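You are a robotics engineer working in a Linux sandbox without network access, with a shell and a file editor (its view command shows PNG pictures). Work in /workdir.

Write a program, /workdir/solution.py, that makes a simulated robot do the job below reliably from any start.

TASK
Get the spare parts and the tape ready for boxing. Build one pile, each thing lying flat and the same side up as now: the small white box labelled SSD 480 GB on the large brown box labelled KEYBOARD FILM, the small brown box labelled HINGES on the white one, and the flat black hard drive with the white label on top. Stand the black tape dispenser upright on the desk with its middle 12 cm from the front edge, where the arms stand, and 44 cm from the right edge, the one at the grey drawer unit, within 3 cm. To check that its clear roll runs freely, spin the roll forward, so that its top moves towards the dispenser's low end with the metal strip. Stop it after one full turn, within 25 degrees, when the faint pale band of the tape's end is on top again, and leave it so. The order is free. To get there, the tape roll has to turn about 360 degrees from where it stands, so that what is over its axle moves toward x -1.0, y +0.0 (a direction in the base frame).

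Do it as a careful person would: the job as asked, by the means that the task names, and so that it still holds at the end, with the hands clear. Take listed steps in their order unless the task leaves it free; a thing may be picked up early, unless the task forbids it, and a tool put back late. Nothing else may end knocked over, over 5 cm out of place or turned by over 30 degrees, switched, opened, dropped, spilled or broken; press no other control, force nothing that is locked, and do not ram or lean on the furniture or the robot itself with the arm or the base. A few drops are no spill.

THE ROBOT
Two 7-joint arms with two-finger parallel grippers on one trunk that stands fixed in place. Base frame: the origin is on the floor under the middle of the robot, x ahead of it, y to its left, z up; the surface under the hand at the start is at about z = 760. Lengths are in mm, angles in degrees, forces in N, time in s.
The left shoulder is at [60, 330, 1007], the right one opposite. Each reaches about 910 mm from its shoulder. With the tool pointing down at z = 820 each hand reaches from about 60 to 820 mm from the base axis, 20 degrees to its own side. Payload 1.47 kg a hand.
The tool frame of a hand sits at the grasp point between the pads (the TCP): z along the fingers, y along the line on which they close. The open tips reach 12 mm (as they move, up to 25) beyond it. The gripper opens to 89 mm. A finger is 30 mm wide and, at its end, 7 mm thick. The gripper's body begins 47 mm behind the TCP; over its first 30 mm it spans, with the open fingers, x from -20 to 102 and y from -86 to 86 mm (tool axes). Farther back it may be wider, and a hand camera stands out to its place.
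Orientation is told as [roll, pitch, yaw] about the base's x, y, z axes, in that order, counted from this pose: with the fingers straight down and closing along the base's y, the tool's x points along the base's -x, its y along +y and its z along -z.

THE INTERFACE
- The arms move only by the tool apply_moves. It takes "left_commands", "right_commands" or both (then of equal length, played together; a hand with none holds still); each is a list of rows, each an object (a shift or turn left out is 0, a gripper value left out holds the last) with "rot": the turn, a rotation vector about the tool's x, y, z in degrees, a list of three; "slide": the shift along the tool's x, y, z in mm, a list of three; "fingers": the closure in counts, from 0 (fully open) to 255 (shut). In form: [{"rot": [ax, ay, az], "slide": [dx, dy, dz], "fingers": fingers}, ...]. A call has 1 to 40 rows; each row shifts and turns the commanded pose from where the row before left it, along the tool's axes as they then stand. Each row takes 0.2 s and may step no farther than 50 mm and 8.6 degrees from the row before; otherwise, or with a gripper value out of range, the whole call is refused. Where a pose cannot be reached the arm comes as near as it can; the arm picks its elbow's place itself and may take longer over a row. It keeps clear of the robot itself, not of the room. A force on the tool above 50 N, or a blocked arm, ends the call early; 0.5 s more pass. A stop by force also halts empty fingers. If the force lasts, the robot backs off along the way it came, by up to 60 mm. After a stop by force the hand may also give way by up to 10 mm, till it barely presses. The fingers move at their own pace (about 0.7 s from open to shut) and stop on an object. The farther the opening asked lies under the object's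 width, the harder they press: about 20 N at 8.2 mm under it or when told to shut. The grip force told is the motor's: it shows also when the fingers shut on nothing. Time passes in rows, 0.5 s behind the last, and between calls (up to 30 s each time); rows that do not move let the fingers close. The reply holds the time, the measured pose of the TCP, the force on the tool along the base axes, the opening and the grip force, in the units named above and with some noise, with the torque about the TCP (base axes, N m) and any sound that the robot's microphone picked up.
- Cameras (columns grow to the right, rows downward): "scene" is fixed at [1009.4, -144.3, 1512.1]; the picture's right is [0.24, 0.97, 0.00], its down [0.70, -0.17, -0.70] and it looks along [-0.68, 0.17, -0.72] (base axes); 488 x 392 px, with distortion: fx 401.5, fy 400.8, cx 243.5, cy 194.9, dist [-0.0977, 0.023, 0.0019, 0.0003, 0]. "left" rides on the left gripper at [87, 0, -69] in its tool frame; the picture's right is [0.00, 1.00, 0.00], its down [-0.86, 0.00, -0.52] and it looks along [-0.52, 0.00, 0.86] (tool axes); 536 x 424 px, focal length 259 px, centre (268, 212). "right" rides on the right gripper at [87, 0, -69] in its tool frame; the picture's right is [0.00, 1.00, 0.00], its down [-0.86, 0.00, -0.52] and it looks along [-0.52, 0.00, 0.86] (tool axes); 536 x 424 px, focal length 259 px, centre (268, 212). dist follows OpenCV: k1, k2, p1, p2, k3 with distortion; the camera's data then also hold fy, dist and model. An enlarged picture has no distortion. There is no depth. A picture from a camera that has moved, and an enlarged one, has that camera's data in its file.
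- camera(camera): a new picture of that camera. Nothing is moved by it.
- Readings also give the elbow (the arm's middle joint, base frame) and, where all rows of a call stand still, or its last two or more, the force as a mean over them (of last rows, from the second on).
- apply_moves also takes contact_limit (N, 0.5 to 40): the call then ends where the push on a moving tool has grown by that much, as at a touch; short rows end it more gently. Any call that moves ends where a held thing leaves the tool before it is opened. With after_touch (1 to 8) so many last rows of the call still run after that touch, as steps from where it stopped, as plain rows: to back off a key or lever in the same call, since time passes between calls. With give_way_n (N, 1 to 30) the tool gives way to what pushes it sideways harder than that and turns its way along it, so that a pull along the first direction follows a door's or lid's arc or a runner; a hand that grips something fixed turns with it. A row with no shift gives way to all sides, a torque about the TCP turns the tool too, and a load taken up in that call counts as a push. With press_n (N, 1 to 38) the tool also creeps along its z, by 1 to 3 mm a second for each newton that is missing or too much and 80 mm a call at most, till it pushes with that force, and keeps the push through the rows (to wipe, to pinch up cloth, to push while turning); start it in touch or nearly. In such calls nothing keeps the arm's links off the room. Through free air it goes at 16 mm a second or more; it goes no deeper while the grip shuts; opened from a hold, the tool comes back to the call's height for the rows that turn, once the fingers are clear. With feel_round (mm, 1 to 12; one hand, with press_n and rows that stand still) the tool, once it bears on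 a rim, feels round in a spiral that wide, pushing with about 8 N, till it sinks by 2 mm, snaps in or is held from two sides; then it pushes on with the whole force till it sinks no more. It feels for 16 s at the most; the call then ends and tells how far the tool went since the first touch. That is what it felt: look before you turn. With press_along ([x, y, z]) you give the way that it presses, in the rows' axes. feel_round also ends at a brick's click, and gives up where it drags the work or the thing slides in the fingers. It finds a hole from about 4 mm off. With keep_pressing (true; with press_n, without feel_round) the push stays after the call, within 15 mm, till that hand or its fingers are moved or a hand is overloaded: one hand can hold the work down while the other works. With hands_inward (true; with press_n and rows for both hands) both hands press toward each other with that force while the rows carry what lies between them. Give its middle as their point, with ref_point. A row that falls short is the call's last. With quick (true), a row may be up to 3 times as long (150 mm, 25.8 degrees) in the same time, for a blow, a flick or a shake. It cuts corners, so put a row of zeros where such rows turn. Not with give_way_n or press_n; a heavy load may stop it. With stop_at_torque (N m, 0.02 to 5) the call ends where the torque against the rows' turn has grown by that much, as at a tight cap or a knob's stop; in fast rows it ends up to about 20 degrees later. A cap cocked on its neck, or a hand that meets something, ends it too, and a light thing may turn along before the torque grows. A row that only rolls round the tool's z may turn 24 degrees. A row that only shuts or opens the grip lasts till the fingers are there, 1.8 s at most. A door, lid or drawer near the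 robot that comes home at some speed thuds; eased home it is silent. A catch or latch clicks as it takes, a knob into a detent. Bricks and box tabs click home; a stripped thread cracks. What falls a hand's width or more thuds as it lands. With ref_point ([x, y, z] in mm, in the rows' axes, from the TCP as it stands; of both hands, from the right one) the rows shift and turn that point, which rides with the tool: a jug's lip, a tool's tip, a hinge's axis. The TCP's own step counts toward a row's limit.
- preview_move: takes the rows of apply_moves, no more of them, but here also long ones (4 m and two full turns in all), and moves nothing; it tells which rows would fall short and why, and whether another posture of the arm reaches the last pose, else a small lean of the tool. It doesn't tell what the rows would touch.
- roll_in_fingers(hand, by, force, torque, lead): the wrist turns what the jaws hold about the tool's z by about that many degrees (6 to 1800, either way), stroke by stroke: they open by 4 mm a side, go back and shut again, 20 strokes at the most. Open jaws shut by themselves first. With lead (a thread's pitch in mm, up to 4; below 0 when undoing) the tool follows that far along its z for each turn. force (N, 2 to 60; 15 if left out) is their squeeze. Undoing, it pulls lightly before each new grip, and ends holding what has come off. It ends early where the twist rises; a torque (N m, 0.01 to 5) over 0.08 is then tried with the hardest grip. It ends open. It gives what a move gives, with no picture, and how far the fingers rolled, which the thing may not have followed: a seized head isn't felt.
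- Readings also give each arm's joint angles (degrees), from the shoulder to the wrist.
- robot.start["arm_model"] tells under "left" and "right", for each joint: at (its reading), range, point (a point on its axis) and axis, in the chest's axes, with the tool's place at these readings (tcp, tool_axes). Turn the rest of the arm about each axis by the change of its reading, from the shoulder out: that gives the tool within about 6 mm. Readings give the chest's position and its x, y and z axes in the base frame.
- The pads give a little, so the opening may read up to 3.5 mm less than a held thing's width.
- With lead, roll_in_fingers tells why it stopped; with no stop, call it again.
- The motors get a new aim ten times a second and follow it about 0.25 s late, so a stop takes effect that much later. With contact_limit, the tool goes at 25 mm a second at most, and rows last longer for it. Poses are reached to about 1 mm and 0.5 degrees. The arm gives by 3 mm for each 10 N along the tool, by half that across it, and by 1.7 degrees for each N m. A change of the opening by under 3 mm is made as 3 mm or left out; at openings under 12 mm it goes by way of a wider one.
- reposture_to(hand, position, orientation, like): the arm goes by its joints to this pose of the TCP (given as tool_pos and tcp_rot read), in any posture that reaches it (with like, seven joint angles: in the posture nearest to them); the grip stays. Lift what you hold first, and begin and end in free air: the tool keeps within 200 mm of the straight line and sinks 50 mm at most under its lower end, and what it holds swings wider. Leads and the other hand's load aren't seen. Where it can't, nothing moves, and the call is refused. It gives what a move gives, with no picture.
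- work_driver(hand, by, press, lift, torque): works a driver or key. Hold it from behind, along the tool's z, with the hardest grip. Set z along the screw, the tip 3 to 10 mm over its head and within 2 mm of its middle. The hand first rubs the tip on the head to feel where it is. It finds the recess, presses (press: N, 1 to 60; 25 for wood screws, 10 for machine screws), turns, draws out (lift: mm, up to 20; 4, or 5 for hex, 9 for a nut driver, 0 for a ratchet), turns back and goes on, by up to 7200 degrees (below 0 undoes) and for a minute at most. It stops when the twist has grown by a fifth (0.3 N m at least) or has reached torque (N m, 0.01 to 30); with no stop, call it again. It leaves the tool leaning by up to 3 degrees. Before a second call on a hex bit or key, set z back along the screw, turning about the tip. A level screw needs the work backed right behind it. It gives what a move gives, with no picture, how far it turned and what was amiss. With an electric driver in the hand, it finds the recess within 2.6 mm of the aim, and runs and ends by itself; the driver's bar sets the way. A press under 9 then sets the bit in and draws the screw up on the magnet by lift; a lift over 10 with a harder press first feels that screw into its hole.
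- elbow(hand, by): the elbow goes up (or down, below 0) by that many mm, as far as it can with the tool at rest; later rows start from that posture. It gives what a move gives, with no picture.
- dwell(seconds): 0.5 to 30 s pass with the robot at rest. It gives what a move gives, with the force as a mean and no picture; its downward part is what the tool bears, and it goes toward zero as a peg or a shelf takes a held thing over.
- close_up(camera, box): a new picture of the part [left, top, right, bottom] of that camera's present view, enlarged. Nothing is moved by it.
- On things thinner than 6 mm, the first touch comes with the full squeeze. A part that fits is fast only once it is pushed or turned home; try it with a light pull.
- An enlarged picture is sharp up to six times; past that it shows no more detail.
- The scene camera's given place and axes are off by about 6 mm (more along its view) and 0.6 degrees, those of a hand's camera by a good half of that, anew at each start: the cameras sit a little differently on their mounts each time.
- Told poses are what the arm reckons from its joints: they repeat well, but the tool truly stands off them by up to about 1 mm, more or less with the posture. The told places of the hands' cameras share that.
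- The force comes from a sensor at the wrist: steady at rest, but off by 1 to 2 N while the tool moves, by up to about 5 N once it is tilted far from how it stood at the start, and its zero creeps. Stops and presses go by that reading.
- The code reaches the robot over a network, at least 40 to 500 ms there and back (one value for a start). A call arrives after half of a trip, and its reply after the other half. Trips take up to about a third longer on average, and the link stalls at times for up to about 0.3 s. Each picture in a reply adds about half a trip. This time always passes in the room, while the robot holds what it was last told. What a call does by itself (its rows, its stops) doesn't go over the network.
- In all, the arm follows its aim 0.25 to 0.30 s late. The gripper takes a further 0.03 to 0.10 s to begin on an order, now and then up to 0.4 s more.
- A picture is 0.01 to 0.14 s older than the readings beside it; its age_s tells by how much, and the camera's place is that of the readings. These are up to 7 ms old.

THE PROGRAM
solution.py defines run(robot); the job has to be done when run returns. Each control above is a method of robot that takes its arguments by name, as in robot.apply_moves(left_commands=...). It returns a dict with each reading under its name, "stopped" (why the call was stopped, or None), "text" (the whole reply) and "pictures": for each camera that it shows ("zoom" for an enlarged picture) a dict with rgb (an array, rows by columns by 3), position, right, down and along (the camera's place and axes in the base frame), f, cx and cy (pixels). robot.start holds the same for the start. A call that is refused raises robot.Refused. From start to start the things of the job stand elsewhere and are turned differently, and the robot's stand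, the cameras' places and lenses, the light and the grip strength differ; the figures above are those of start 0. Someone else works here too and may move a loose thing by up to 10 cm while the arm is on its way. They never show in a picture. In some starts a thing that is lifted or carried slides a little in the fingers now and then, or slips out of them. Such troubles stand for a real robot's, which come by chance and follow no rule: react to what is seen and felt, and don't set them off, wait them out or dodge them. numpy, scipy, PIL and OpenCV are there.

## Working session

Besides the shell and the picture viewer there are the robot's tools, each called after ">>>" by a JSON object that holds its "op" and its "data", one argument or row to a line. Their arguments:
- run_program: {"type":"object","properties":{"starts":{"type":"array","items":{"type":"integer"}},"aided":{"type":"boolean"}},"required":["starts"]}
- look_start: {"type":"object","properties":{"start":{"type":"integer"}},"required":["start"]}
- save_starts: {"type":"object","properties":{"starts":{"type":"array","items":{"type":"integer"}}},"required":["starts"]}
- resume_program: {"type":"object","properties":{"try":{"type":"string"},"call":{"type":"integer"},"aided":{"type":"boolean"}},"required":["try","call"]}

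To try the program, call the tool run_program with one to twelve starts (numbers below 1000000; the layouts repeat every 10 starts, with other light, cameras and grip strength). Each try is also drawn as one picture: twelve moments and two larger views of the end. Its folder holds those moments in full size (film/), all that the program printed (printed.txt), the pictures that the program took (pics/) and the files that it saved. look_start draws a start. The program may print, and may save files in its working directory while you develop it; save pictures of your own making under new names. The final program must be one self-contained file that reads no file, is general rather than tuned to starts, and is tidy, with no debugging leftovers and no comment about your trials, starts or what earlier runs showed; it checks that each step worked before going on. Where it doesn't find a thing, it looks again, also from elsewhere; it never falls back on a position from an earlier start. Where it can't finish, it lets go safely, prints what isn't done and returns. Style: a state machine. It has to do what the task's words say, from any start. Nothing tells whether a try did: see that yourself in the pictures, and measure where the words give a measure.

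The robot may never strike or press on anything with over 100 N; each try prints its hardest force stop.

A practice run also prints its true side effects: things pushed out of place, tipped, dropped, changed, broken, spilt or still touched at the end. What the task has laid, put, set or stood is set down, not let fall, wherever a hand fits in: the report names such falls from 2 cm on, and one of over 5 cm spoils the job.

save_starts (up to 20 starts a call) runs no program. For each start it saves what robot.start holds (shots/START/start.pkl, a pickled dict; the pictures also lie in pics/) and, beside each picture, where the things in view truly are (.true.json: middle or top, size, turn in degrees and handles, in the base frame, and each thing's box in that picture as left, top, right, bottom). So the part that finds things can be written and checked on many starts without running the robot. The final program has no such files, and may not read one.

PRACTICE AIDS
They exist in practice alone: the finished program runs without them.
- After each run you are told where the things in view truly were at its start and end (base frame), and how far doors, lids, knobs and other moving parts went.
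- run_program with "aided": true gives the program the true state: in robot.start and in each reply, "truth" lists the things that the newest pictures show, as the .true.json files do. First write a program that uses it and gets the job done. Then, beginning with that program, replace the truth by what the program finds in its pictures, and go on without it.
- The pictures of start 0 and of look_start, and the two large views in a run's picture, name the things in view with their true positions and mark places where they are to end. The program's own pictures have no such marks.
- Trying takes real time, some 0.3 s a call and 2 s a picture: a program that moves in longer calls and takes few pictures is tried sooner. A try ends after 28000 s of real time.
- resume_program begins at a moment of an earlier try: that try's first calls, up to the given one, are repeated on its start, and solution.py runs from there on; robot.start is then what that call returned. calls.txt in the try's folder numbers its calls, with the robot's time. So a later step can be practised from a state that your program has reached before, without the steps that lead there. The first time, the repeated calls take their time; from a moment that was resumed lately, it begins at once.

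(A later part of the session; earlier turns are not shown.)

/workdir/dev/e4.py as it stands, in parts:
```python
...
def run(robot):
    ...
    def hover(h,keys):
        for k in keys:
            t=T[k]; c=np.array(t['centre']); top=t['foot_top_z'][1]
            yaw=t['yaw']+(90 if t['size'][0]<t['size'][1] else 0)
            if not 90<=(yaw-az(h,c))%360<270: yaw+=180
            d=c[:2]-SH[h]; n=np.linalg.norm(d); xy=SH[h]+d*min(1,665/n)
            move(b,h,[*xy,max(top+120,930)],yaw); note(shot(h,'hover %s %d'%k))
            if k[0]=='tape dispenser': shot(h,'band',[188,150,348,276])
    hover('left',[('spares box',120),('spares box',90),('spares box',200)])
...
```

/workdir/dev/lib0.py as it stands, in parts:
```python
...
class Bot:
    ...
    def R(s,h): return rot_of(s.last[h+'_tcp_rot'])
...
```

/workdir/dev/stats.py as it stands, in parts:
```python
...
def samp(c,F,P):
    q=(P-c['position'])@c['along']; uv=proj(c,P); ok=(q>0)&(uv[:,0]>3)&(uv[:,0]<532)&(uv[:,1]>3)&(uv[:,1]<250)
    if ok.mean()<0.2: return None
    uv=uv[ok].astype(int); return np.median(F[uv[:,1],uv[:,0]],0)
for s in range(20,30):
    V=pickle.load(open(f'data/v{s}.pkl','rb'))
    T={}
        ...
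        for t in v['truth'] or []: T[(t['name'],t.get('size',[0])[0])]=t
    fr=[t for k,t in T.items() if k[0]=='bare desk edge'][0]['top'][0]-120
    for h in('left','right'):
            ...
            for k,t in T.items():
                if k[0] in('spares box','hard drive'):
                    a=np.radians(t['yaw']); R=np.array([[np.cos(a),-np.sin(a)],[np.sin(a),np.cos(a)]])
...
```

```bash
cd /workdir; cat > dev/p0_head.py <<'E'
"""Pile up the spare parts, stand the tape dispenser at its place and spin its roll once.

Lengths are in mm and angles in degrees, in the robot's base frame.
The file has four parts: geometry, vision, the arms, and the state machine that does the job.
"""
import itertools
import math
from dataclasses import dataclass, replace

import cv2
import numpy as np
from scipy.optimize import least_squares
from scipy.spatial.transform import Rotation

# ---------------------------------------------------------------- geometry

LARGE, WHITE, SMALL = "KEYBOARD FILM box", "SSD box", "HINGES box"
DRIVE, DISPENSER = "hard drive", "tape dispenser"
PILE = (LARGE, WHITE, SMALL, DRIVE)
SIZES = {LARGE: (200, 130, 45), WHITE: (120, 80, 22), SMALL: (90, 75, 40),
         DRIVE: (100, 70, 8), DISPENSER: (106, 74, 101)}
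FROM_FRONT, FROM_RIGHT = 120.0, 440.0
NOMINAL_DESK_Z = 760.0

# The dispenser's own frame has x from its low end to its high end, and z up from the desk.
WALL_OUTLINE = ((-52, 0), (-49, 50), (-40, 72), (-32, 80), (-14, 87.5), (15, 88.5), (23, 90),
                (37, 99), (43, 98.5), (48, 93), (52, 82), (52, 0))
WALL_Y = 35.5
METAL_STRIP = ((-47.5, -27, 72.5), (-47.5, 27, 72.5), (-42, 27, 74.5), (-42, -27, 74.5))
AXLE = np.array([12.0, 0.0, 68.0])
ROLL_RADIUS, ROLL_WIDTH, BAND_WIDTH = 33.3, 47.0, 36.0

UP = np.array([0.0, 0.0, 1.0])
CUBE = np.array(list(itertools.product((-1.0, 1.0), repeat=3)))


def wrap(angle, period=360.0):
    return (angle + period / 2) % period - period / 2


def turn_z(angle):
    c, s = math.cos(math.radians(angle)), math.sin(math.radians(angle))
    return np.array([[c, -s, 0.0], [s, c, 0.0], [0.0, 0.0, 1.0]])


def bearing(vector):
    return math.degrees(math.atan2(vector[1], vector[0]))


def block(low, high):
    """The eight corners of a block."""
    low, high = np.array(low, float), np.array(high, float)
    return (low + high) / 2 + CUBE * (high - low) / 2


@dataclass(frozen=True)
class Thing:
    """A thing lying flat: the middle of its underside, and the bearing of its long side."""
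    name: str
    foot: np.ndarray
    yaw: float

    @property
    def size(self):
        return np.array(SIZES[self.name], float)

    @property
    def top(self):
        return self.foot[2] + self.size[2]

    def to_base(self, points):
        return np.asarray(points, float) @ turn_z(self.yaw).T + self.foot

    def to_own(self, points):
        return (np.asarray(points, float) - self.foot) @ turn_z(self.yaw)

    def corners(self):
        return self.to_base((CUBE + UP) * self.size / 2)

    def skin(self):
        """Points spread over the thing's bulk."""
        axes = [np.linspace(-half, half, 9) for half in self.size[:2] / 2]
        return self.to_base(list(itertools.product(*axes, (0.0, self.size[2]))))

    def distance(self, points):
        """How far the nearest of the points is from the thing's block; 0 if one is inside."""
        excess = np.abs(self.to_own(points) - UP * self.size[2] / 2) - self.size / 2
        return float(np.linalg.norm(np.maximum(excess, 0), axis=-1).min())

    def hides(self, points, eye):
        """Which of the points lie behind the thing as seen from the eye."""
        origin = self.to_own(eye) - UP * self.size[2] / 2
        rays = self.to_own(points) - self.to_own(eye) + 1e-9
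        half = self.size / 2 - 0.5
        first, second = (-half - origin) / rays, (half - origin) / rays
        enter, leave = np.minimum(first, second).max(-1), np.maximum(first, second).min(-1)
        return (enter < leave) & (enter < 1) & (leave > 0)

    def apart(self, other):
        return float(np.linalg.norm(self.foot[:2] - other.foot[:2]))


@dataclass(frozen=True)
class Desk:
    """The desk's top: its front right corner, and the bearing in which it leads away from the robot."""
    corner: np.ndarray
    yaw: float

    @property
    def z(self):
        return float(self.corner[2])

    def point(self, from_front, from_right):
        return self.corner + turn_z(self.yaw) @ np.array([from_front, from_right, 0.0])

    def to_own(self, points):
        return (np.asarray(points, float) - self.corner) @ turn_z(self.yaw)

E
cat > dev/p1_vision.py <<'E'

# ---------------------------------------------------------------- vision

def step(value, width):
    """A soft 0-to-1 step at value = 0."""
    return np.clip(0.5 + value / (2 * width), 0, 1)


def sample(image, pixels):
    pixels = pixels.astype(np.float32)
    flat = pixels.reshape(-1, pixels.shape[-2], 2)
    values = cv2.remap(image, flat, None, cv2.INTER_LINEAR, borderMode=cv2.BORDER_CONSTANT)
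    return values.reshape(pixels.shape[:-1] + image.shape[2:])


class Lens:
    """What is learnt about one hand camera: how it sits on its mount, and how the wood looks in it."""

    def __init__(self):
        self.shift, self.twist = np.zeros(3), np.zeros(3)
        self.wood = None


class View:
    """A picture with its camera, and the solids (fingers, load, other hand) that block it."""

    def __init__(self, picture, lens, solids):
        self.lens = lens
        self.told_eye = np.array(picture["position"], float)
        self.told_axes = np.array([picture[key] for key in ("right", "down", "along")], float).T
        self.focus, self.centre = picture["f"], np.array([picture["cx"], picture["cy"]]) - 0.5
        self.rgb = np.asarray(picture["rgb"], np.float32)
        logs = np.log(cv2.GaussianBlur(self.rgb, (0, 0), 0.7) + 8)
        self.light, self.warmth = logs.mean(2), logs[..., 0] - logs[..., 2]
        self.detail = self.light - cv2.GaussianBlur(self.light, (0, 0), 2.5)
        self.grain = cv2.GaussianBlur(np.abs(self.detail), (0, 0), 2)
        self.colour = np.dstack([self.light, self.warmth])
        self.free = np.zeros(self.light.shape, np.float32)
        self.free[2:-2, 2:-2] = 1
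        self.set_mount()
        for solid in solids:
            ahead = solid[(solid - self.eye) @ self.axes[:, 2] > 10]
            if len(ahead) >= 3:
                outline = cv2.convexHull(self.project(ahead).round().astype(np.int32))
                cv2.fillConvexPoly(self.free, outline, 0)
        self.free = cv2.erode(self.free, np.ones((7, 7), np.uint8))

    def set_mount(self):
        self.eye = self.told_eye + self.told_axes @ self.lens.shift
        self.axes = self.told_axes @ Rotation.from_rotvec(self.lens.twist, degrees=True).as_matrix()

    def project(self, points):
        seen = (points - self.eye) @ self.axes
        pixels = seen[..., :2] / np.maximum(seen[..., 2:], 1e-3) * self.focus + self.centre
        return np.clip(pixels, -2e4, 2e4)

    def on_plane(self, pixels, z):
        rays = np.c_[(pixels - self.centre) / self.focus, np.ones(len(pixels))] @ self.axes.T
        return self.eye + rays * (z - self.eye[2]) / rays[:, 2:]

    def wood_pixels(self):
        """Light, warmth and grain of the pixels that look like the desk's wood."""
        warm = (self.free > 0) & (self.warmth > 0.3) & (self.grain > 0.012)
        return np.c_[self.light[warm], self.warmth[warm], self.grain[warm]]

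    def looks(self, kind):
        """How much each pixel looks like the given material, from 0 to 1."""
        light, warmth, grain = self.lens.wood
        pixels = self.wood_pixels()
        if len(pixels) > 0.1 * self.light.size:
            light = np.median(pixels[:, 0])
        light, warmth = self.light - light, self.warmth - warmth
        warm = step(warmth + 0.23, 0.08) * step(light + 1.0, 0.2)
        grey = (1 - warm) * step(warmth + 0.8, 0.1)
        smooth = step(0.55 - self.grain / grain, 0.15)
        return {"warm": lambda: warm,
                "wood": lambda: warm * (1 - smooth),
                "card": lambda: warm * smooth * step(light - 0.05, 0.1),
                "white": lambda: grey * smooth * step(light - 0.3, 0.1),
                "pale": lambda: grey * step(light - 0.3, 0.1),
                "grey": lambda: grey,
                "dark": lambda: grey * step(0.3 - light, 0.1),
                "black": lambda: step(-0.8 - light, 0.15)}[kind]().astype(np.float32)


def plane_grid(x_range, y_range, z, cell):
    xs, ys = np.meshgrid(np.arange(*x_range, cell), np.arange(*y_range, cell), indexing="ij")
    return np.dstack([xs, ys, np.full(xs.shape, z)])


def seen_on(views, kind, points):
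    """The mean look of points over the views that show them, and the weight of those views."""
    total, weight = np.zeros(points.shape[:-1], np.float32), np.zeros(points.shape[:-1], np.float32)
    for view in views:
        pixels = view.project(points)
        rays = view.eye - points
        steepness = np.clip(rays[..., 2] / np.linalg.norm(rays, axis=-1), 0, 1) ** 4
        share = sample(view.free, pixels) * steepness
        total += share * sample(view.looks(kind), pixels)
        weight += share
    return total / np.maximum(weight, 1e-6), weight


def match_grain(views, z):
    """Pixels of the same spot of wood in two views: a list of (view, view, pixels, pixels)."""
    cell, half, reach = 1.5, 14, 9
    grid = plane_grid((250, 950), (-850, 750), z, cell)
    flats = []
    for view in views:
        pixels = view.project(grid)
        near = np.linalg.norm(grid[..., :2] - view.eye[:2], axis=-1) < 1.1 * (view.eye[2] - z)
        light = sample(view.light, pixels)
        detail = cv2.GaussianBlur(light, (0, 0), 0.8) - cv2.GaussianBlur(light, (0, 0), 3)
        wood = sample(view.looks("wood") * view.free, pixels) * near
        flats.append((detail, cv2.blur(wood, (2 * half + 1,) * 2) > 0.8))
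    matches, margin = [], half + reach
    for (i, (first, good_i)), (j, (second, good_j)) in itertools.combinations(enumerate(flats), 2):
        spots = np.argwhere((good_i & good_j)[margin:-margin:16, margin:-margin:16]) * 16 + margin
        here, there = [], []
        for row, col in spots[::1 + len(spots) // 80]:
            patch = first[row - half:row + half + 1, col - half:col + half + 1]
            area = second[row - margin:row + margin + 1, col - margin:col + margin + 1]
            likeness = cv2.matchTemplate(area, patch, cv2.TM_CCOEFF_NORMED)
            r, c = np.unravel_index(likeness.argmax(), likeness.shape)
            if likeness[r, c] > 0.6 and 0 < r < 2 * reach and 0 < c < 2 * reach:
                lag = [r - reach + peak_offset(likeness[r - 1:r + 2, c]),
                       c - reach + peak_offset(likeness[r, c - 1:c + 2]), 0]
                here.append(grid[row, col])
                there.append(grid[row, col] + cell * np.array(lag))
        if len(here) >= 4:
            matches.append((views[i], views[j], views[i].project(np.array(here)),
                            views[j].project(np.array(there))))
    return matches


def peak_offset(three):
    return 0.5 * (three[0] - three[2]) / min(three[0] - 2 * three[1] + three[2], -1e-9)


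def calibrate(views, z):
    """Finds the cameras' mount errors and the desk's height from the wood's grain seen twice.

    Returns that height and the median mismatch that is left, or None without enough grain.
    """
    lenses = list({id(view.lens): view.lens for view in views}.values())
    for lens in lenses:
        lens.wood = np.median(np.vstack([v.wood_pixels() for v in views if v.lens is lens]), axis=0)
    matches = match_grain(views, z)
    if sum(len(match[2]) for match in matches) < 60:
        return None
    spreads = np.array([2.0, 2.0, 2.0, 0.3, 0.3, 0.3] * len(lenses) + [4.0])

    def mismatch(values):
        values = values * spreads
        for lens, own in zip(lenses, values[:-1].reshape(-1, 6)):
            lens.shift, lens.twist = own[:3], own[3:]
        for view in views:
            view.set_mount()
        height = NOMINAL_DESK_Z + values[-1]
        return np.concatenate([(a.on_plane(p, height) - b.on_plane(q, height))[:, :2].ravel()
                               for a, b, p, q in matches])

    def cost(values):
        errors = mismatch(values)
        return np.r_[np.sign(errors) * np.sqrt(np.log1p(errors ** 2)) / 3, values]

    best = least_squares(cost, np.zeros(len(spreads))).x
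    return NOMINAL_DESK_Z + best[-1] * spreads[-1], float(np.median(np.abs(mismatch(best))))


def border_line(warm, seen, grid):
    """The straight border where, down the rows of the maps, the floor ends and the wood begins."""
    span = 10
    sums = [np.cumsum(np.pad(m, ((1, 0), (0, 0))), axis=0) for m in (warm * seen, (1 - warm) * seen)]
    wood, other = [(s[span:] - s[:-span]) / span for s in sums]
    rise = other[:-span] + wood[span:]
    points = []
    for col in range(rise.shape[1]):
        rows = np.flatnonzero(rise[:, col] > 1.7)
        if len(rows):
            row = rows[0] + rise[rows[0]:rows[0] + span, col].argmax() + span
            points.append((grid[row, col, :2] + grid[row - 1, col, :2]) / 2)
    points = np.array(points)
    if len(points) < 40:
        return None
    pairs = np.random.default_rng(0).integers(len(points), size=(200, 2))
    best = np.zeros(len(points), bool)
    for a, b in points[pairs]:
        length = np.linalg.norm(b - a)
        if length > 50:
            close = np.abs((points - a) @ np.array([a[1] - b[1], b[0] - a[0]])) < 3 * length
            best = close if close.sum() > best.sum() else best
    if best.sum() < max(40, 0.5 * len(points)):
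        return None
    middle = points[best].mean(0)
    return middle, np.linalg.svd(points[best] - middle, full_matrices=False)[2][0]


def find_desk(views, z):
    """The desk, from its front and right edges against the floor, or None."""
    grid = plane_grid((200, 900), (-1000, 600), z, 2.0)
    warm, weight = seen_on(views, "warm", grid)
    front = border_line(warm, weight > 0.05, grid)
    if front is None:
        return None
    inward = np.array([front[1][1], -front[1][0]]) * np.sign(front[1][1])
    # A camera in front of the desk sees its front face too, so the edge is taken from the others.
    above = [view for view in views if (view.eye[:2] - front[0]) @ inward > 10]
    warm, weight = seen_on(above, "warm", grid)
    front = border_line(warm, weight > 0.05, grid) or front
    depth = (grid[..., :2] - front[0]) @ inward
    strip = (weight > 0.05) & (depth > 10) & (depth < 240) & (grid[..., 1] < -400)
    right = border_line(warm.T, strip.T, grid.transpose(1, 0, 2))
    if right is None or abs(front[1] @ right[1]) > 0.08:
        return None
    corner = front[0] + front[1] * ((right[0] - front[0]) @ front[1])
    return Desk(np.append(corner, z), wrap(bearing(front[1]) + 90, 180))


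def edges_of(name):
    """A thing's edges in its own frame: (start, end, shows even inside the silhouette)."""
    def ring(points, shows):
        return [(a, b, shows) for a, b in zip(points, points[1:] + points[:1])]

    if name == DISPENSER:
        edges = ring(list(METAL_STRIP), True)
        for side in (-WALL_Y, WALL_Y):
            edges += ring([(x, side, z) for x, z in WALL_OUTLINE], False)
        return edges + [((x, -WALL_Y, z), (x, WALL_Y, z), False)
                        for x, z in (WALL_OUTLINE[0], WALL_OUTLINE[1], WALL_OUTLINE[-1])]
    length, width, height = SIZES[name]
    plan = [(sx * length / 2, sy * width / 2) for sx, sy in ((-1, -1), (1, -1), (1, 1), (-1, 1))]
    return (ring([(x, y, height) for x, y in plan], True) + ring([(x, y, 0) for x, y in plan], False)
            + [((x, y, 0), (x, y, height), False) for x, y in plan])


def edge_pieces(thing, view, others):
    """The thing's edges that the view shows, cut into pieces of eight points each."""
    edges = edges_of(thing.name)
    ends = thing.to_base([(a, b) for a, b, _ in edges])
    if ((ends - view.eye) @ view.axes[:, 2]).min() < 15:
        return np.zeros((0, 8, 3))
    pixels = view.project(ends)
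    outline = cv2.convexHull(pixels.reshape(-1, 2).astype(np.float32))
    pieces = []
    for (a, b), (p, q), (_, _, shows) in zip(ends, pixels, edges):
        inside = cv2.pointPolygonTest(outline, tuple(map(float, (p + q) / 2)), True)
        if np.linalg.norm(q - p) > 5 and (shows or inside < 0.5):
            count = max(1, round(np.linalg.norm(b - a) / 22))
            shares = np.linspace(0.04, 0.96, count * 8).reshape(count, 8, 1)
            pieces.extend(a + shares * (b - a))
    pieces = np.array(pieces).reshape(-1, 8, 3)
    if len(pieces):
        clear = sample(view.free, view.project(pieces)) > 0.99
        for other in others:
            clear &= ~other.hides(pieces, view.eye)
        pieces = pieces[clear.all(1)]
    return pieces


def edge_evidence(thing, view, others, reach):
    """For each edge piece: the contrast across it at each offset in pixels, how that offset
    follows a shift (x, y) and a turn of the thing, and the piece's weight."""
    pieces = edge_pieces(thing, view, others)
    if not len(pieces):
        return None
    pixels, middles = view.project(pieces), pieces.mean(1)
    along = pixels[:, -1] - pixels[:, 0]
    lengths = np.linalg.norm(along, axis=1)
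    normals = np.c_[-along[:, 1], along[:, 0]] / lengths[:, None]
    nudges = (np.array([1.0, 0, 0]), np.array([0, 1.0, 0]), np.cross(UP, middles - thing.foot) * math.pi / 180)
    slopes = np.array([((view.project(middles + n) - view.project(middles)) * normals).sum(1) for n in nudges]).T
    offsets = np.arange(-2 * reach - 2, 2 * reach + 3) / 2
    spots = pixels[:, :, None] + normals[:, None, None] * offsets[:, None]
    colour = sample(view.colour, spots).mean(1)
    free = sample(view.free, spots).min(1)
    contrast = np.linalg.norm(colour[:, 4:] - colour[:, :-4], axis=2) * (np.minimum(free[:, 4:], free[:, :-4]) > 0.99)
    return contrast, slopes, np.sqrt(lengths)


def fit_edges(thing, views, others=(), play=12.0):
    """Shifts and turns the thing till its edges lie on those of the pictures.

    Returns the thing and the share of its visible edges that the pictures bear out;
    that share is 0 if too little is seen to fix both position and turn.
    """
    ticks = np.linspace(-1, 1, 13)
    trials = np.array(list(itertools.product(ticks, repeat=3)))
    radius = np.linalg.norm(thing.size[:2]) / 2
    for span in (play, play / 2, 3.0, 1.0, 0.0):
        reach = int(4 + 2.5 * span * max(v.focus / np.linalg.norm(v.eye - thing.foot) for v in views))
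        evidence = [e for e in (edge_evidence(thing, view, others, reach) for view in views) if e]
        if not evidence:
            return thing, 0.0
        contrast, slopes, weights = (np.concatenate(parts) for parts in zip(*evidence))
        if span == 0:
            break
        moves = trials * span * np.array([1, 1, math.degrees(1 / radius)])
        places = np.clip(2 * (slopes @ moves.T + reach), 0, contrast.shape[1] - 1.001)
        strength = np.sqrt(contrast + 0.02)
        if span > 3:
            strength = cv2.dilate(strength, np.ones((1, 2 * int(span / 6) + 1), np.uint8))
        index, rows = places.astype(int), np.arange(len(strength))[:, None]
        values = strength[rows, index] + (places - index) * (strength[rows, index + 1] - strength[rows, index])
        move = moves[(weights @ values - 1e-4 * np.abs(trials).sum(1)).argmax()]
        thing = replace(thing, foot=thing.foot + [move[0], move[1], 0], yaw=thing.yaw + move[2])
    near = contrast[:, 2 * reach - 2:2 * reach + 3].max(1)
    borne = (near > 0.09) & (near > 0.6 * contrast.max(1))
    hold = slopes[borne] / np.linalg.norm(slopes[borne, :2], axis=1, keepdims=True) * [1, 1, math.degrees(1 / radius)]
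    fixed = np.linalg.eigvalsh(hold.T @ hold)[0] > 0.25
    return thing, float(weights[borne].sum() / weights.sum()) * fixed


def likeness(thing, views, others=()):
    """How well the thing's visible top has that thing's colours, from 0 to 1."""
    half = thing.size[:2] / 2 - (4 if thing.name in (DRIVE, DISPENSER) else 10)
    height = 45.0 if thing.name == DISPENSER else thing.size[2]
    spots = thing.to_base([[(x, y, height) for x in np.linspace(-half[0], half[0], 21)]
                           for y in np.linspace(-half[1], half[1], 15)])
    sums, count = {}, 0.0
    for view in views:
        pixels = view.project(spots)
        clear = sample(view.free, pixels) > 0.99
        for other in others:
            clear &= ~other.hides(spots, view.eye)
        count += clear.sum()
        for kind in {LARGE: ["card"], SMALL: ["card"], WHITE: ["white"],
                     DRIVE: ["grey", "pale", "black"], DISPENSER: ["grey", "black"]}[thing.name]:
            sums[kind] = sums.get(kind, 0.0) + sample(view.looks(kind), pixels)[clear].sum()
    if count < 10:
        return 0.0
    share = {kind: total / count for kind, total in sums.items()}
    if thing.name == DRIVE:
        return float(share["grey"] * step(share["pale"] - 0.05, 0.03) * step(0.85 - share["pale"], 0.1)
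                     * step(0.6 - share["black"], 0.1))
    if thing.name == DISPENSER:
        return float(share["grey"] * step(share["black"] - 0.15, 0.05))
    return float(*share.values())


def candidates(name, views, desk, level, taken):
    """Likely places of a thing that lies at this level: where a patch of its size has its colour."""
    cell = 3.0
    length, width, height = SIZES[name]
    kind, inset = {LARGE: ("card", 6), SMALL: ("card", 6), WHITE: ("white", 6),
                   DRIVE: ("grey", 0), DISPENSER: ("dark", 0)}[name]
    grid = plane_grid((desk.corner[0] - 120, desk.corner[0] + 560), (desk.corner[1] - 60, 800),
                      level + min(height, 60), cell)
    look, weight = seen_on(views, kind, grid)
    known = (weight > 0.02).astype(np.float32)
    own = desk.to_own(grid)
    allowed = (own[..., 0] > 0) & (own[..., 0] < 440) & (own[..., 1] > 0)
    for other in taken:
        allowed &= (np.abs(other.to_own(grid)[..., :2]) > other.size[:2] / 2 + 20).any(-1)
    ticks = np.arange(-50, 51) * cell
    best, best_yaw = np.full(look.shape, -1.0), np.zeros(look.shape)
    for yaw in range(-90, 90, 6):
        spots = np.dstack(np.meshgrid(ticks, ticks, indexing="ij")) @ turn_z(yaw)[:2, :2]
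        beyond = np.maximum(np.abs(spots[..., 0]) - length / 2, np.abs(spots[..., 1]) - width / 2) + inset
        means = []
        for patch in (beyond < 0, (beyond > 2) & (beyond < 20)):
            patch = patch.astype(np.float32) / patch.sum()
            means.append(cv2.filter2D(look * known, -1, patch) / np.maximum(cv2.filter2D(known, -1, patch), 0.6))
        score = np.where(allowed, means[0] - means[1], -1)
        best_yaw[score > best] = yaw
        best = np.maximum(best, score)
    found = []
    while len(found) < 4 and best.max() > 0.25:
        row, col = np.unravel_index(best.argmax(), best.shape)
        found.append(Thing(name, np.append(grid[row, col, :2], level), best_yaw[row, col]))
        best[np.linalg.norm(grid - grid[row, col], axis=-1) < 40] = -1
    return found


def confirm(guess, views, others=(), play=12.0):
    """The thing fitted near the guess and how sure that is, from 0 to 1."""
    thing, borne = fit_edges(guess, views, others, play)
    return thing, borne * min(1.0, likeness(thing, views, others) / 0.7)


def find_thing(name, views, desk, levels, others):
    """The best match for the thing anywhere on the desk, at one of the levels, and how sure it is."""
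    results = [(None, 0.0)]
    for level in levels:
        beside = [other for other in others if other.top > level + 4]
        for guess in candidates(name, views, desk, level, beside):
            for turn in (0, 90, 180, 270) if name == DISPENSER else (0,):
                results.append(confirm(replace(guess, yaw=wrap(guess.yaw + turn)), views, others, 18.0))
    return max(results, key=lambda result: result[1])

E
cat > dev/tv.py <<'E'
import pickle,sys,time
exec(open('dev/p0_head.py').read()+open('dev/p1_vision.py').read())
np.set_printoptions(suppress=True,precision=1,linewidth=200)
def solids(p,R,gap):
    h=gap/2; out=[]
    for s in(-1,1):
        out.append(block((-16,s*(h-1),-45),(16,s*(h+16),15))); out.append(block((-16,s*h,-50),(18,s*90,-22)))
    out.append(block((-30,-90,-60),(30,90,-45)))
    return [b@R.T+p for b in out]
NAME={200:LARGE,120:WHITE,90:SMALL,70:DRIVE,74:DISPENSER}
def load(s):
    V=pickle.load(open(f'data/v{s}.pkl','rb')); L={'left':Lens(),'right':Lens()}
    T={}
    for v in V:
        v['view']=View(v['pic'],L[v['hand']],solids(v['p'],v['R'],v['gap']))
        for t in v['truth'] or []:
            if t['name'] in('spares box','hard drive','tape dispenser'):
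                n=NAME[int(t['size'][0])]; T[n]=Thing(n,np.array([*t['centre'][:2],760.]),t['yaw']+(90 if n in(DRIVE,DISPENSER) else 0))
            if t['name']=='bare desk edge': T['corner']=np.array(t['top'])-[120,700,0]
    return V,L,T
def err(t,T):
    if t is None: return 'None'
    g=T[t.name]; return '(%.1f %.1f %.1f)'%(*(t.foot-g.foot)[:2],wrap(t.yaw-g.yaw,360 if t.name==DISPENSER else 180))
if __name__=='__main__':
  for s in map(int,sys.argv[1:]):
    t0=time.time(); V,L,T=load(s)
    sv=[v['view'] for v in V if v['tag'] in('start','survey')]
    z,res=calibrate(sv,760.); t1=time.time()
    for v in V: v['view'].set_mount()
    desk=find_desk(sv,z); t2=time.time()
    print(s,'z %.1f res %.2f'%(z,res),[(l.shift,l.twist*10) for l in L.values()].__repr__().replace('array',''),'desk',desk and (desk.corner-T['corner'],round(desk.yaw,1)))
    found={}; o=''
    for n in (LARGE,WHITE,SMALL,DISPENSER,DRIVE):
        t,q=find_thing(n,sv,desk,[z],list(found.values())); o+=f' {n[:4]} {err(t,T)} {q:.2f}'
        if t: found[n]=t
    print('   survey',o,'t %.1f %.1f %.1f'%(t1-t0,t2-t1,time.time()-t2)); o=''
    for n in found:
        hv=[v['view'] for v in V if v['tag'].startswith('hover') and NAME[int(v['tag'].split()[-1])]==n]
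        t,q=confirm(found[n],hv,[f for f in found.values() if f.name!=n]); o+=f' {n[:4]} {err(t,T)} {q:.2f}'
    print('   hover ',o)
E
python3 dev/tv.py 20 21 22 23 24 25 26 27 28 29
```

```text
20 z 759.1 res 0.22 [(([ 2.4, -0.1, -0.7]), ([-3.7,  1.4,  0.6])), (([ 1.6, -2.1, -0.9]), ([ 2.3,  1.6, -2.5]))] desk (array([  -4.6, -240.8,   -0.9]), -0.1)
   survey  KEYB (0.4 -0.3 0.6) 0.83 SSD  (0.4 -0.3 -0.4) 0.97 HING (0.4 -0.3 -0.4) 0.90 tape (1.2 -2.2 0.3) 0.84 hard (-0.1 -1.8 0.9) 0.87 t 1.1 0.4 7.0
   hover   KEYB (0.2 0.5 0.4) 1.00 SSD  (0.9 0.2 -0.4) 1.00 HING (0.9 -0.3 -0.4) 0.98 tape (6.7 -1.2 0.3) 0.62 hard (0.4 -1.8 1.8) 0.86
21 z 758.0 res 0.36 [(([-2.1, -3.5, -1.4]), ([-0.6,  0.3, -0.2])), (([ 0.2,  2. , -0.1]), ([-1.3,  2.7, -1.6]))] desk (array([-5.5,  1.2, -2. ]), -0.1)
   survey  KEYB (-0.5 -0.3 0.1) 0.90 SSD  (0.0 -0.3 -0.6) 0.99 HING (0.5 -0.3 -0.4) 0.88 tape (0.5 -0.8 0.4) 0.88 hard (0.0 0.2 0.0) 0.94 t 1.2 0.4 7.3
   hover   KEYB (0.5 0.2 -0.2) 1.00 SSD  (0.5 0.2 -0.6) 0.91 HING (0.0 0.2 -0.4) 0.97 tape (1.9 0.5 -1.3) 0.79 hard (0.5 0.2 0.5) 0.90
22 z 763.0 res 0.30 [(([-0.3,  4.2,  2.9]), ([ 0.8,  0.7, -0.2])), (([-3.2,  0.6,  1. ]), ([ 0.1, -1.6,  0.2]))] desk (array([-3.6,  3. ,  3. ]), 0.0)
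   survey  KEYB (-0.6 -0.0 -0.3) 0.94 SSD  (-0.1 -1.0 0.2) 0.98 HING (-0.1 -0.0 0.6) 0.87 tape (0.4 -0.0 -0.4) 0.67 hard (0.1 0.1 0.7) 0.79 t 1.1 0.4 7.2
   hover   KEYB (-0.8 -0.4 -0.4) 1.00 SSD  (-0.1 -1.0 0.2) 0.82 HING (-0.8 -0.7 0.6) 1.00 tape (1.4 1.5 -0.9) 0.69 hard (-0.9 0.1 0.7) 1.00
23 z 764.7 res 0.27 [(([1.1, 1.7, 0. ]), ([-1. , -4.4, -4.2])), (([1. , 3.9, 4.7]), ([-2.8, -2.2, -0.5]))] desk (array([  -5.2, -240.8,    4.7]), -0.1)
   survey  KEYB (-1.2 -1.3 0.3) 0.98 SSD  (-0.7 -2.3 0.2) 0.91 HING (-0.3 -1.5 -0.2) 0.89 tape (-0.2 -1.3 0.0) 0.86 hard (-1.7 -0.3 1.1) 0.89 t 1.1 0.4 6.9
   hover   KEYB (-1.0 -1.5 0.2) 1.00 SSD  (-0.7 -1.8 0.2) 1.00 HING (-0.8 -1.0 -0.2) 1.00 tape (4.8 5.7 -9.3) 0.71 hard (-2.2 0.2 0.7) 1.00
24 z 756.5 res 0.32 [(([ 0.1,  0.8, -3.8]), ([ 1.3, -2.1, -2.2])), (([-1.3, -0.8,  3. ]), ([-0.6,  2.8, -3.4]))] desk (array([  -1.6, -241.2,   -3.5]), 0.1)
   survey  KEYB (-0.1 0.3 0.3) 0.96 SSD  (-0.6 0.3 0.2) 0.86 HING (-0.6 0.3 -0.5) 0.95 tape (1.4 1.3 179.1) 0.93 hard (1.4 0.8 0.0) 0.94 t 0.9 0.4 6.5
   hover   KEYB (-0.6 0.4 0.3) 1.00 SSD  (-0.6 0.3 0.2) 0.87 HING (-0.6 0.3 -0.0) 0.97 tape (0.9 6.3 179.1) 0.64 hard (0.4 -0.7 0.0) 0.95
25 z 764.6 res 0.46 [(([1.2, 1.7, 1.4]), ([4.1, 0.2, 3.7])), (([0.7, 1.6, 2. ]), ([ 1.1,  1.8, -0.3]))] desk (array([  -2.7, -240.7,    4.6]), 0.0)
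   survey  KEYB (0.3 0.3 -0.0) 0.98 SSD  (-0.7 -1.2 0.2) 0.98 HING (0.3 0.3 0.0) 0.91 tape (2.3 1.3 0.9) 0.96 hard (1.5 0.6 1.0) 0.96 t 1.0 0.3 7.1
   hover   KEYB (-0.9 0.6 0.1) 1.00 SSD  (-1.2 -0.7 0.2) 1.00 HING (-0.2 -1.2 0.0) 0.98 tape (2.3 0.9 -0.7) 0.71 hard (1.5 1.1 1.4) 0.85
26 z 761.8 res 0.27 [(([-1.2, -4.1, -3.2]), ([3.3, 4.4, 1.7])), (([0.3, 0.3, 1.5]), ([-4.8,  1.8,  0.3]))] desk (array([-4.8,  1.2,  1.8]), -0.1)
   survey  KEYB (-0.3 -1.3 0.5) 0.94 SSD  (0.7 -0.8 0.2) 0.97 HING (0.7 -0.3 -0.5) 0.88 tape (0.7 -2.3 0.0) 0.86 hard (-1.3 -2.3 0.8) 0.82 t 1.1 0.4 7.5
   hover   KEYB (0.8 0.9 0.3) 1.00 SSD  (1.2 -0.3 0.2) 0.96 HING (0.2 0.7 -0.5) 0.95 tape (0.7 -0.4 -0.6) 0.87 hard (-0.5 -1.6 0.8) 0.90
27 z 755.0 res 0.18 [(([-1. ,  0.3,  1.9]), ([ 3.2, -4. ,  0.5])), (([-3.8, -2. , -4.5]), ([ 1.9,  0.2, -4.6]))] desk (array([  -6.7, -274.7,   -5. ]), -0.1)
   survey  KEYB (-1.2 -0.7 0.3) 0.98 SSD  (-0.7 -1.2 0.0) 0.95 HING (-1.2 -0.7 0.0) 0.92 tape (-1.2 -0.2 0.0) 0.91 hard (-2.7 0.8 0.4) 0.84 t 1.1 0.4 7.4
   hover   KEYB (-0.7 -0.7 0.3) 1.00 SSD  (-1.2 -0.7 -0.4) 0.82 HING (-1.2 -0.2 0.0) 0.95 tape (-0.7 0.3 -0.4) 0.94 hard (-2.4 0.7 0.4) 1.00
28 z 757.6 res 0.31 [(([ 0.8, -2.4, -0.2]), ([ 1.2, -0.8, -2.8])), (([-1.5, -3. , -4. ]), ([ 3. , -0.2, -4.6]))] desk (array([  -5.3, -276.4,   -2.4]), -0.1)
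   survey  KEYB (0.2 -0.9 0.0) 0.84 SSD  (1.2 -1.4 0.2) 1.00 HING (0.2 -0.9 -0.5) 0.90 tape (0.7 -0.9 0.0) 0.85 hard (0.9 0.1 0.2) 0.83 t 1.0 0.4 6.6
   hover   KEYB (-0.1 -2.1 -0.2) 1.00 SSD  (0.2 -0.9 0.2) 1.00 HING (0.0 -1.9 -0.2) 1.00 tape (1.2 -0.4 -0.4) 0.82 hard (0.9 0.6 0.2) 1.00
29 z 763.5 res 0.31 [(([1.1, 2.7, 3. ]), ([-1.1, -4. ,  1.1])), (([-5.2,  3.5,  1.7]), ([-1.3,  0.1, -2.1]))] desk (array([  -3.7, -235.1,    3.5]), 0.0)
   survey  KEYB (-1.2 -0.1 -0.1) 0.77 SSD  (-1.4 -1.2 -0.2) 0.93 HING (-1.2 -1.6 -0.0) 0.92 tape (-0.2 0.4 0.4) 0.83 hard (0.3 -0.1 0.1) 0.90 t 1.0 0.4 6.4
   hover   KEYB (-0.9 -0.6 -0.1) 1.00 SSD  (-0.9 -1.2 -0.2) 0.86 HING (-0.7 -1.1 -0.5) 1.00 tape (-5.2 1.4 0.4) 0.77 hard (-0.2 0.4 0.6) 0.90
```

```bash
cd /workdir; cat > dev/ov.py <<'E'
import sys; sys.argv=sys.argv[:1]+sys.argv[1:]
exec(open('dev/tv.py').read().split("if __name__")[0])
def draw(v,things,k=3,half=85):
    c=v.project(things[0].foot+[0,0,50]); im=cv2.resize((255*(v.rgb/255)**0.6).astype(np.uint8),None,fx=k,fy=k,interpolation=cv2.INTER_CUBIC)
    for t,col in zip(things,[(0,255,0),(255,0,0)]):
        for p in v.project(edge_pieces(t,v,[])).reshape(-1,2): cv2.circle(im,tuple(((p+.5)*k-.5).round().astype(int)),1,col,-1)
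    im=cv2.copyMakeBorder(im,600,600,600,600,0); x,y=(c*k+600).astype(int); h=int(half*k)
    return im[y-h:y+h,x-h:x+h]
if __name__=='__main__':
  ims=[]
  for s in map(int,sys.argv[1:]):
    V,L,T=load(s); sv=[v['view'] for v in V if v['tag'] in('start','survey')]
    z,res=calibrate(sv,760.)
    for v in V: v['view'].set_mount()
    hv=[v['view'] for v in V if v['tag']=='hover tape dispenser 74']
    g=replace(T[DISPENSER],foot=np.append(T[DISPENSER].foot[:2],z))
    ims.append(draw(hv[0],[g],3,80))
  cv2.imwrite('dev/g.png',np.vstack([np.hstack(ims[:3]),np.hstack(ims[3:6])])[:,:,::-1])
E
python3 dev/ov.py 20 23 24 29 25 27
```

```text
(no output)
```

View /workdir/dev/g.png

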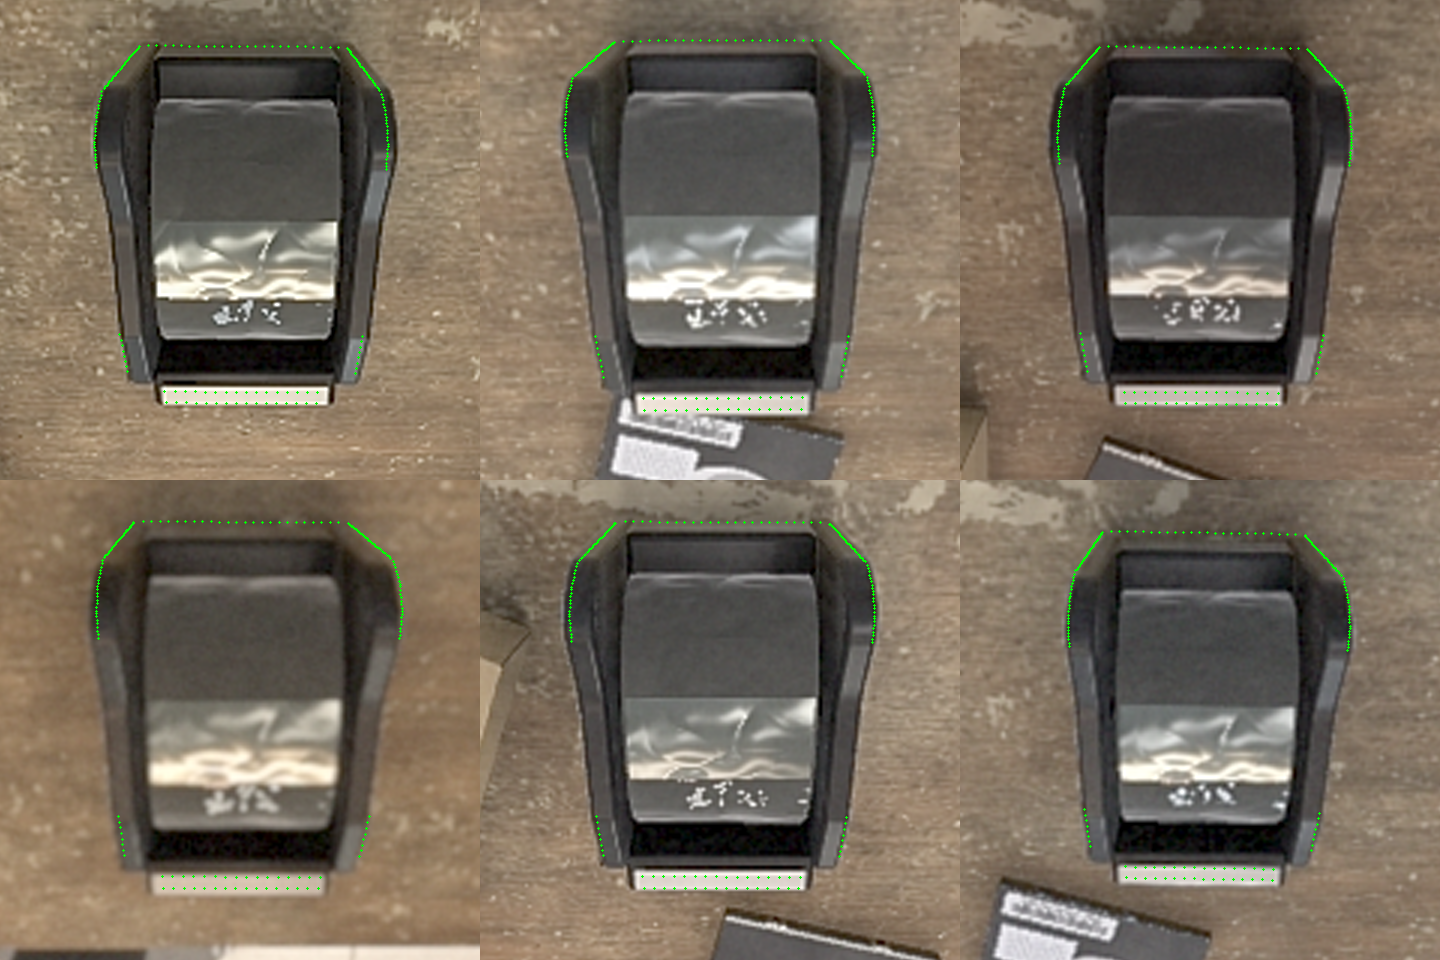

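```bash
cd /workdir; cat > dev/fitmodel.py <<'E'
exec(open('dev/tv.py').read().split("if __name__")[0])
D=[]
for s in range(20,30):
    V,L,T=load(s); sv=[v['view'] for v in V if v['tag'] in('start','survey')]
    z,res=calibrate(sv,760.)
    for v in V: v['view'].set_mount()
    g=replace(T[DISPENSER],foot=np.append(T[DISPENSER].foot[:2],z))
    for v in V:
        w=v['view']; u=w.project(g.foot+[0,0,70]); 
        if 0<u[0]<536 and 0<u[1]<424 and np.linalg.norm(w.eye-g.foot)<480: D.append((g,w,v['tag']))
print(len(D))
def score(a,b,sign=None):
    tot=[];
    for g,w,tag in D:
        P=g.to_base(np.array(a)+np.linspace(.05,.95,16)[:,None]*(np.array(b)-np.array(a)))
        px=w.project(P); d=px[-1]-px[0]; l=np.linalg.norm(d)
        if l<4: continue
        n=np.array([-d[1],d[0]])/l
        if sample(w.free,px[None]).min()<.99: continue
        c=sample(w.light,np.stack([px+n,px-n])).mean(1)
        tot.append((c[0]-c[1])*np.sqrt(l))
    return np.mean(tot)
def show(name,f,A,B):
    M=np.array([[score(*f(a,b)) for b in B] for a in A])
    for sg in(1,-1):
        i,j=np.unravel_index((sg*M).argmax(),M.shape); print(name,A[i],B[j],'%.2f'%M[i,j])
show('strip x,z',lambda x,z:((x,-26,z),(x,26,z)),np.arange(-54,-34,.5),np.arange(66,82,1.))
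show('strip y,z',lambda y,z:((-48,y,z),(-42,y,z)),np.arange(23,31,.5),[74.])
show('strip -y,z',lambda y,z:((-48,-y,z),(-42,-y,z)),np.arange(23,31,.5),[74.])
for sg in(1,-1):
  show('wall y,z',lambda y,z:((-14,sg*y,z),(20,sg*y,z+1)),np.arange(33,41,.5),np.arange(84,92,1.))
  show('wall front y,z',lambda y,z:((-14,sg*y,z),(-32,sg*y,z-7.5)),np.arange(33,41,.5),np.arange(84,92,1.))
  show('roll y',lambda y,z:((2,sg*y,z),(22,sg*y,z)),np.arange(20,27,.5),[100.])
  show('base y',lambda y,z:((-45,sg*y,z),(45,sg*y,z)),np.arange(32,42,.5),[0.,2.])
show('back x,z',lambda x,z:((x,-26,z),(x,26,z)),np.arange(42,58,1.),np.arange(0,60,4.))
show('front x,z',lambda x,z:((x,-26,z),(x,26,z)),np.arange(-60,-46,1.),np.arange(0,40,4.))
E
python3 dev/fitmodel.py
```

```text
52
strip x,z -47.5 74.0 4.06
strip x,z -40.0 75.0 -8.07
strip y,z 27.5 74.0 1.76
strip y,z 30.0 74.0 -0.31
strip -y,z 30.0 74.0 0.32
strip -y,z 27.0 74.0 -1.57
wall y,z 34.0 84.0 0.25
wall y,z 36.5 84.0 -2.18
wall front y,z 37.5 85.0 1.04
wall front y,z 34.5 84.0 -0.32
roll y 24.0 100.0 2.91
roll y 20.0 100.0 0.04
base y 34.0 2.0 1.74
base y 41.5 2.0 -1.06
wall y,z 38.0 84.0 2.00
wall y,z 34.0 85.0 -0.02
wall front y,z 34.5 86.0 0.18
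wall front y,z 38.0 84.0 -1.10
roll y 20.0 100.0 0.02
roll y 24.5 100.0 -3.35
base y 41.5 2.0 0.47
base y 36.0 2.0 -0.80
back x,z 51.0 24.0 1.78
back x,z 44.0 52.0 -2.29
front x,z -50.0 24.0 3.88
front x,z -59.0 32.0 -2.28
```

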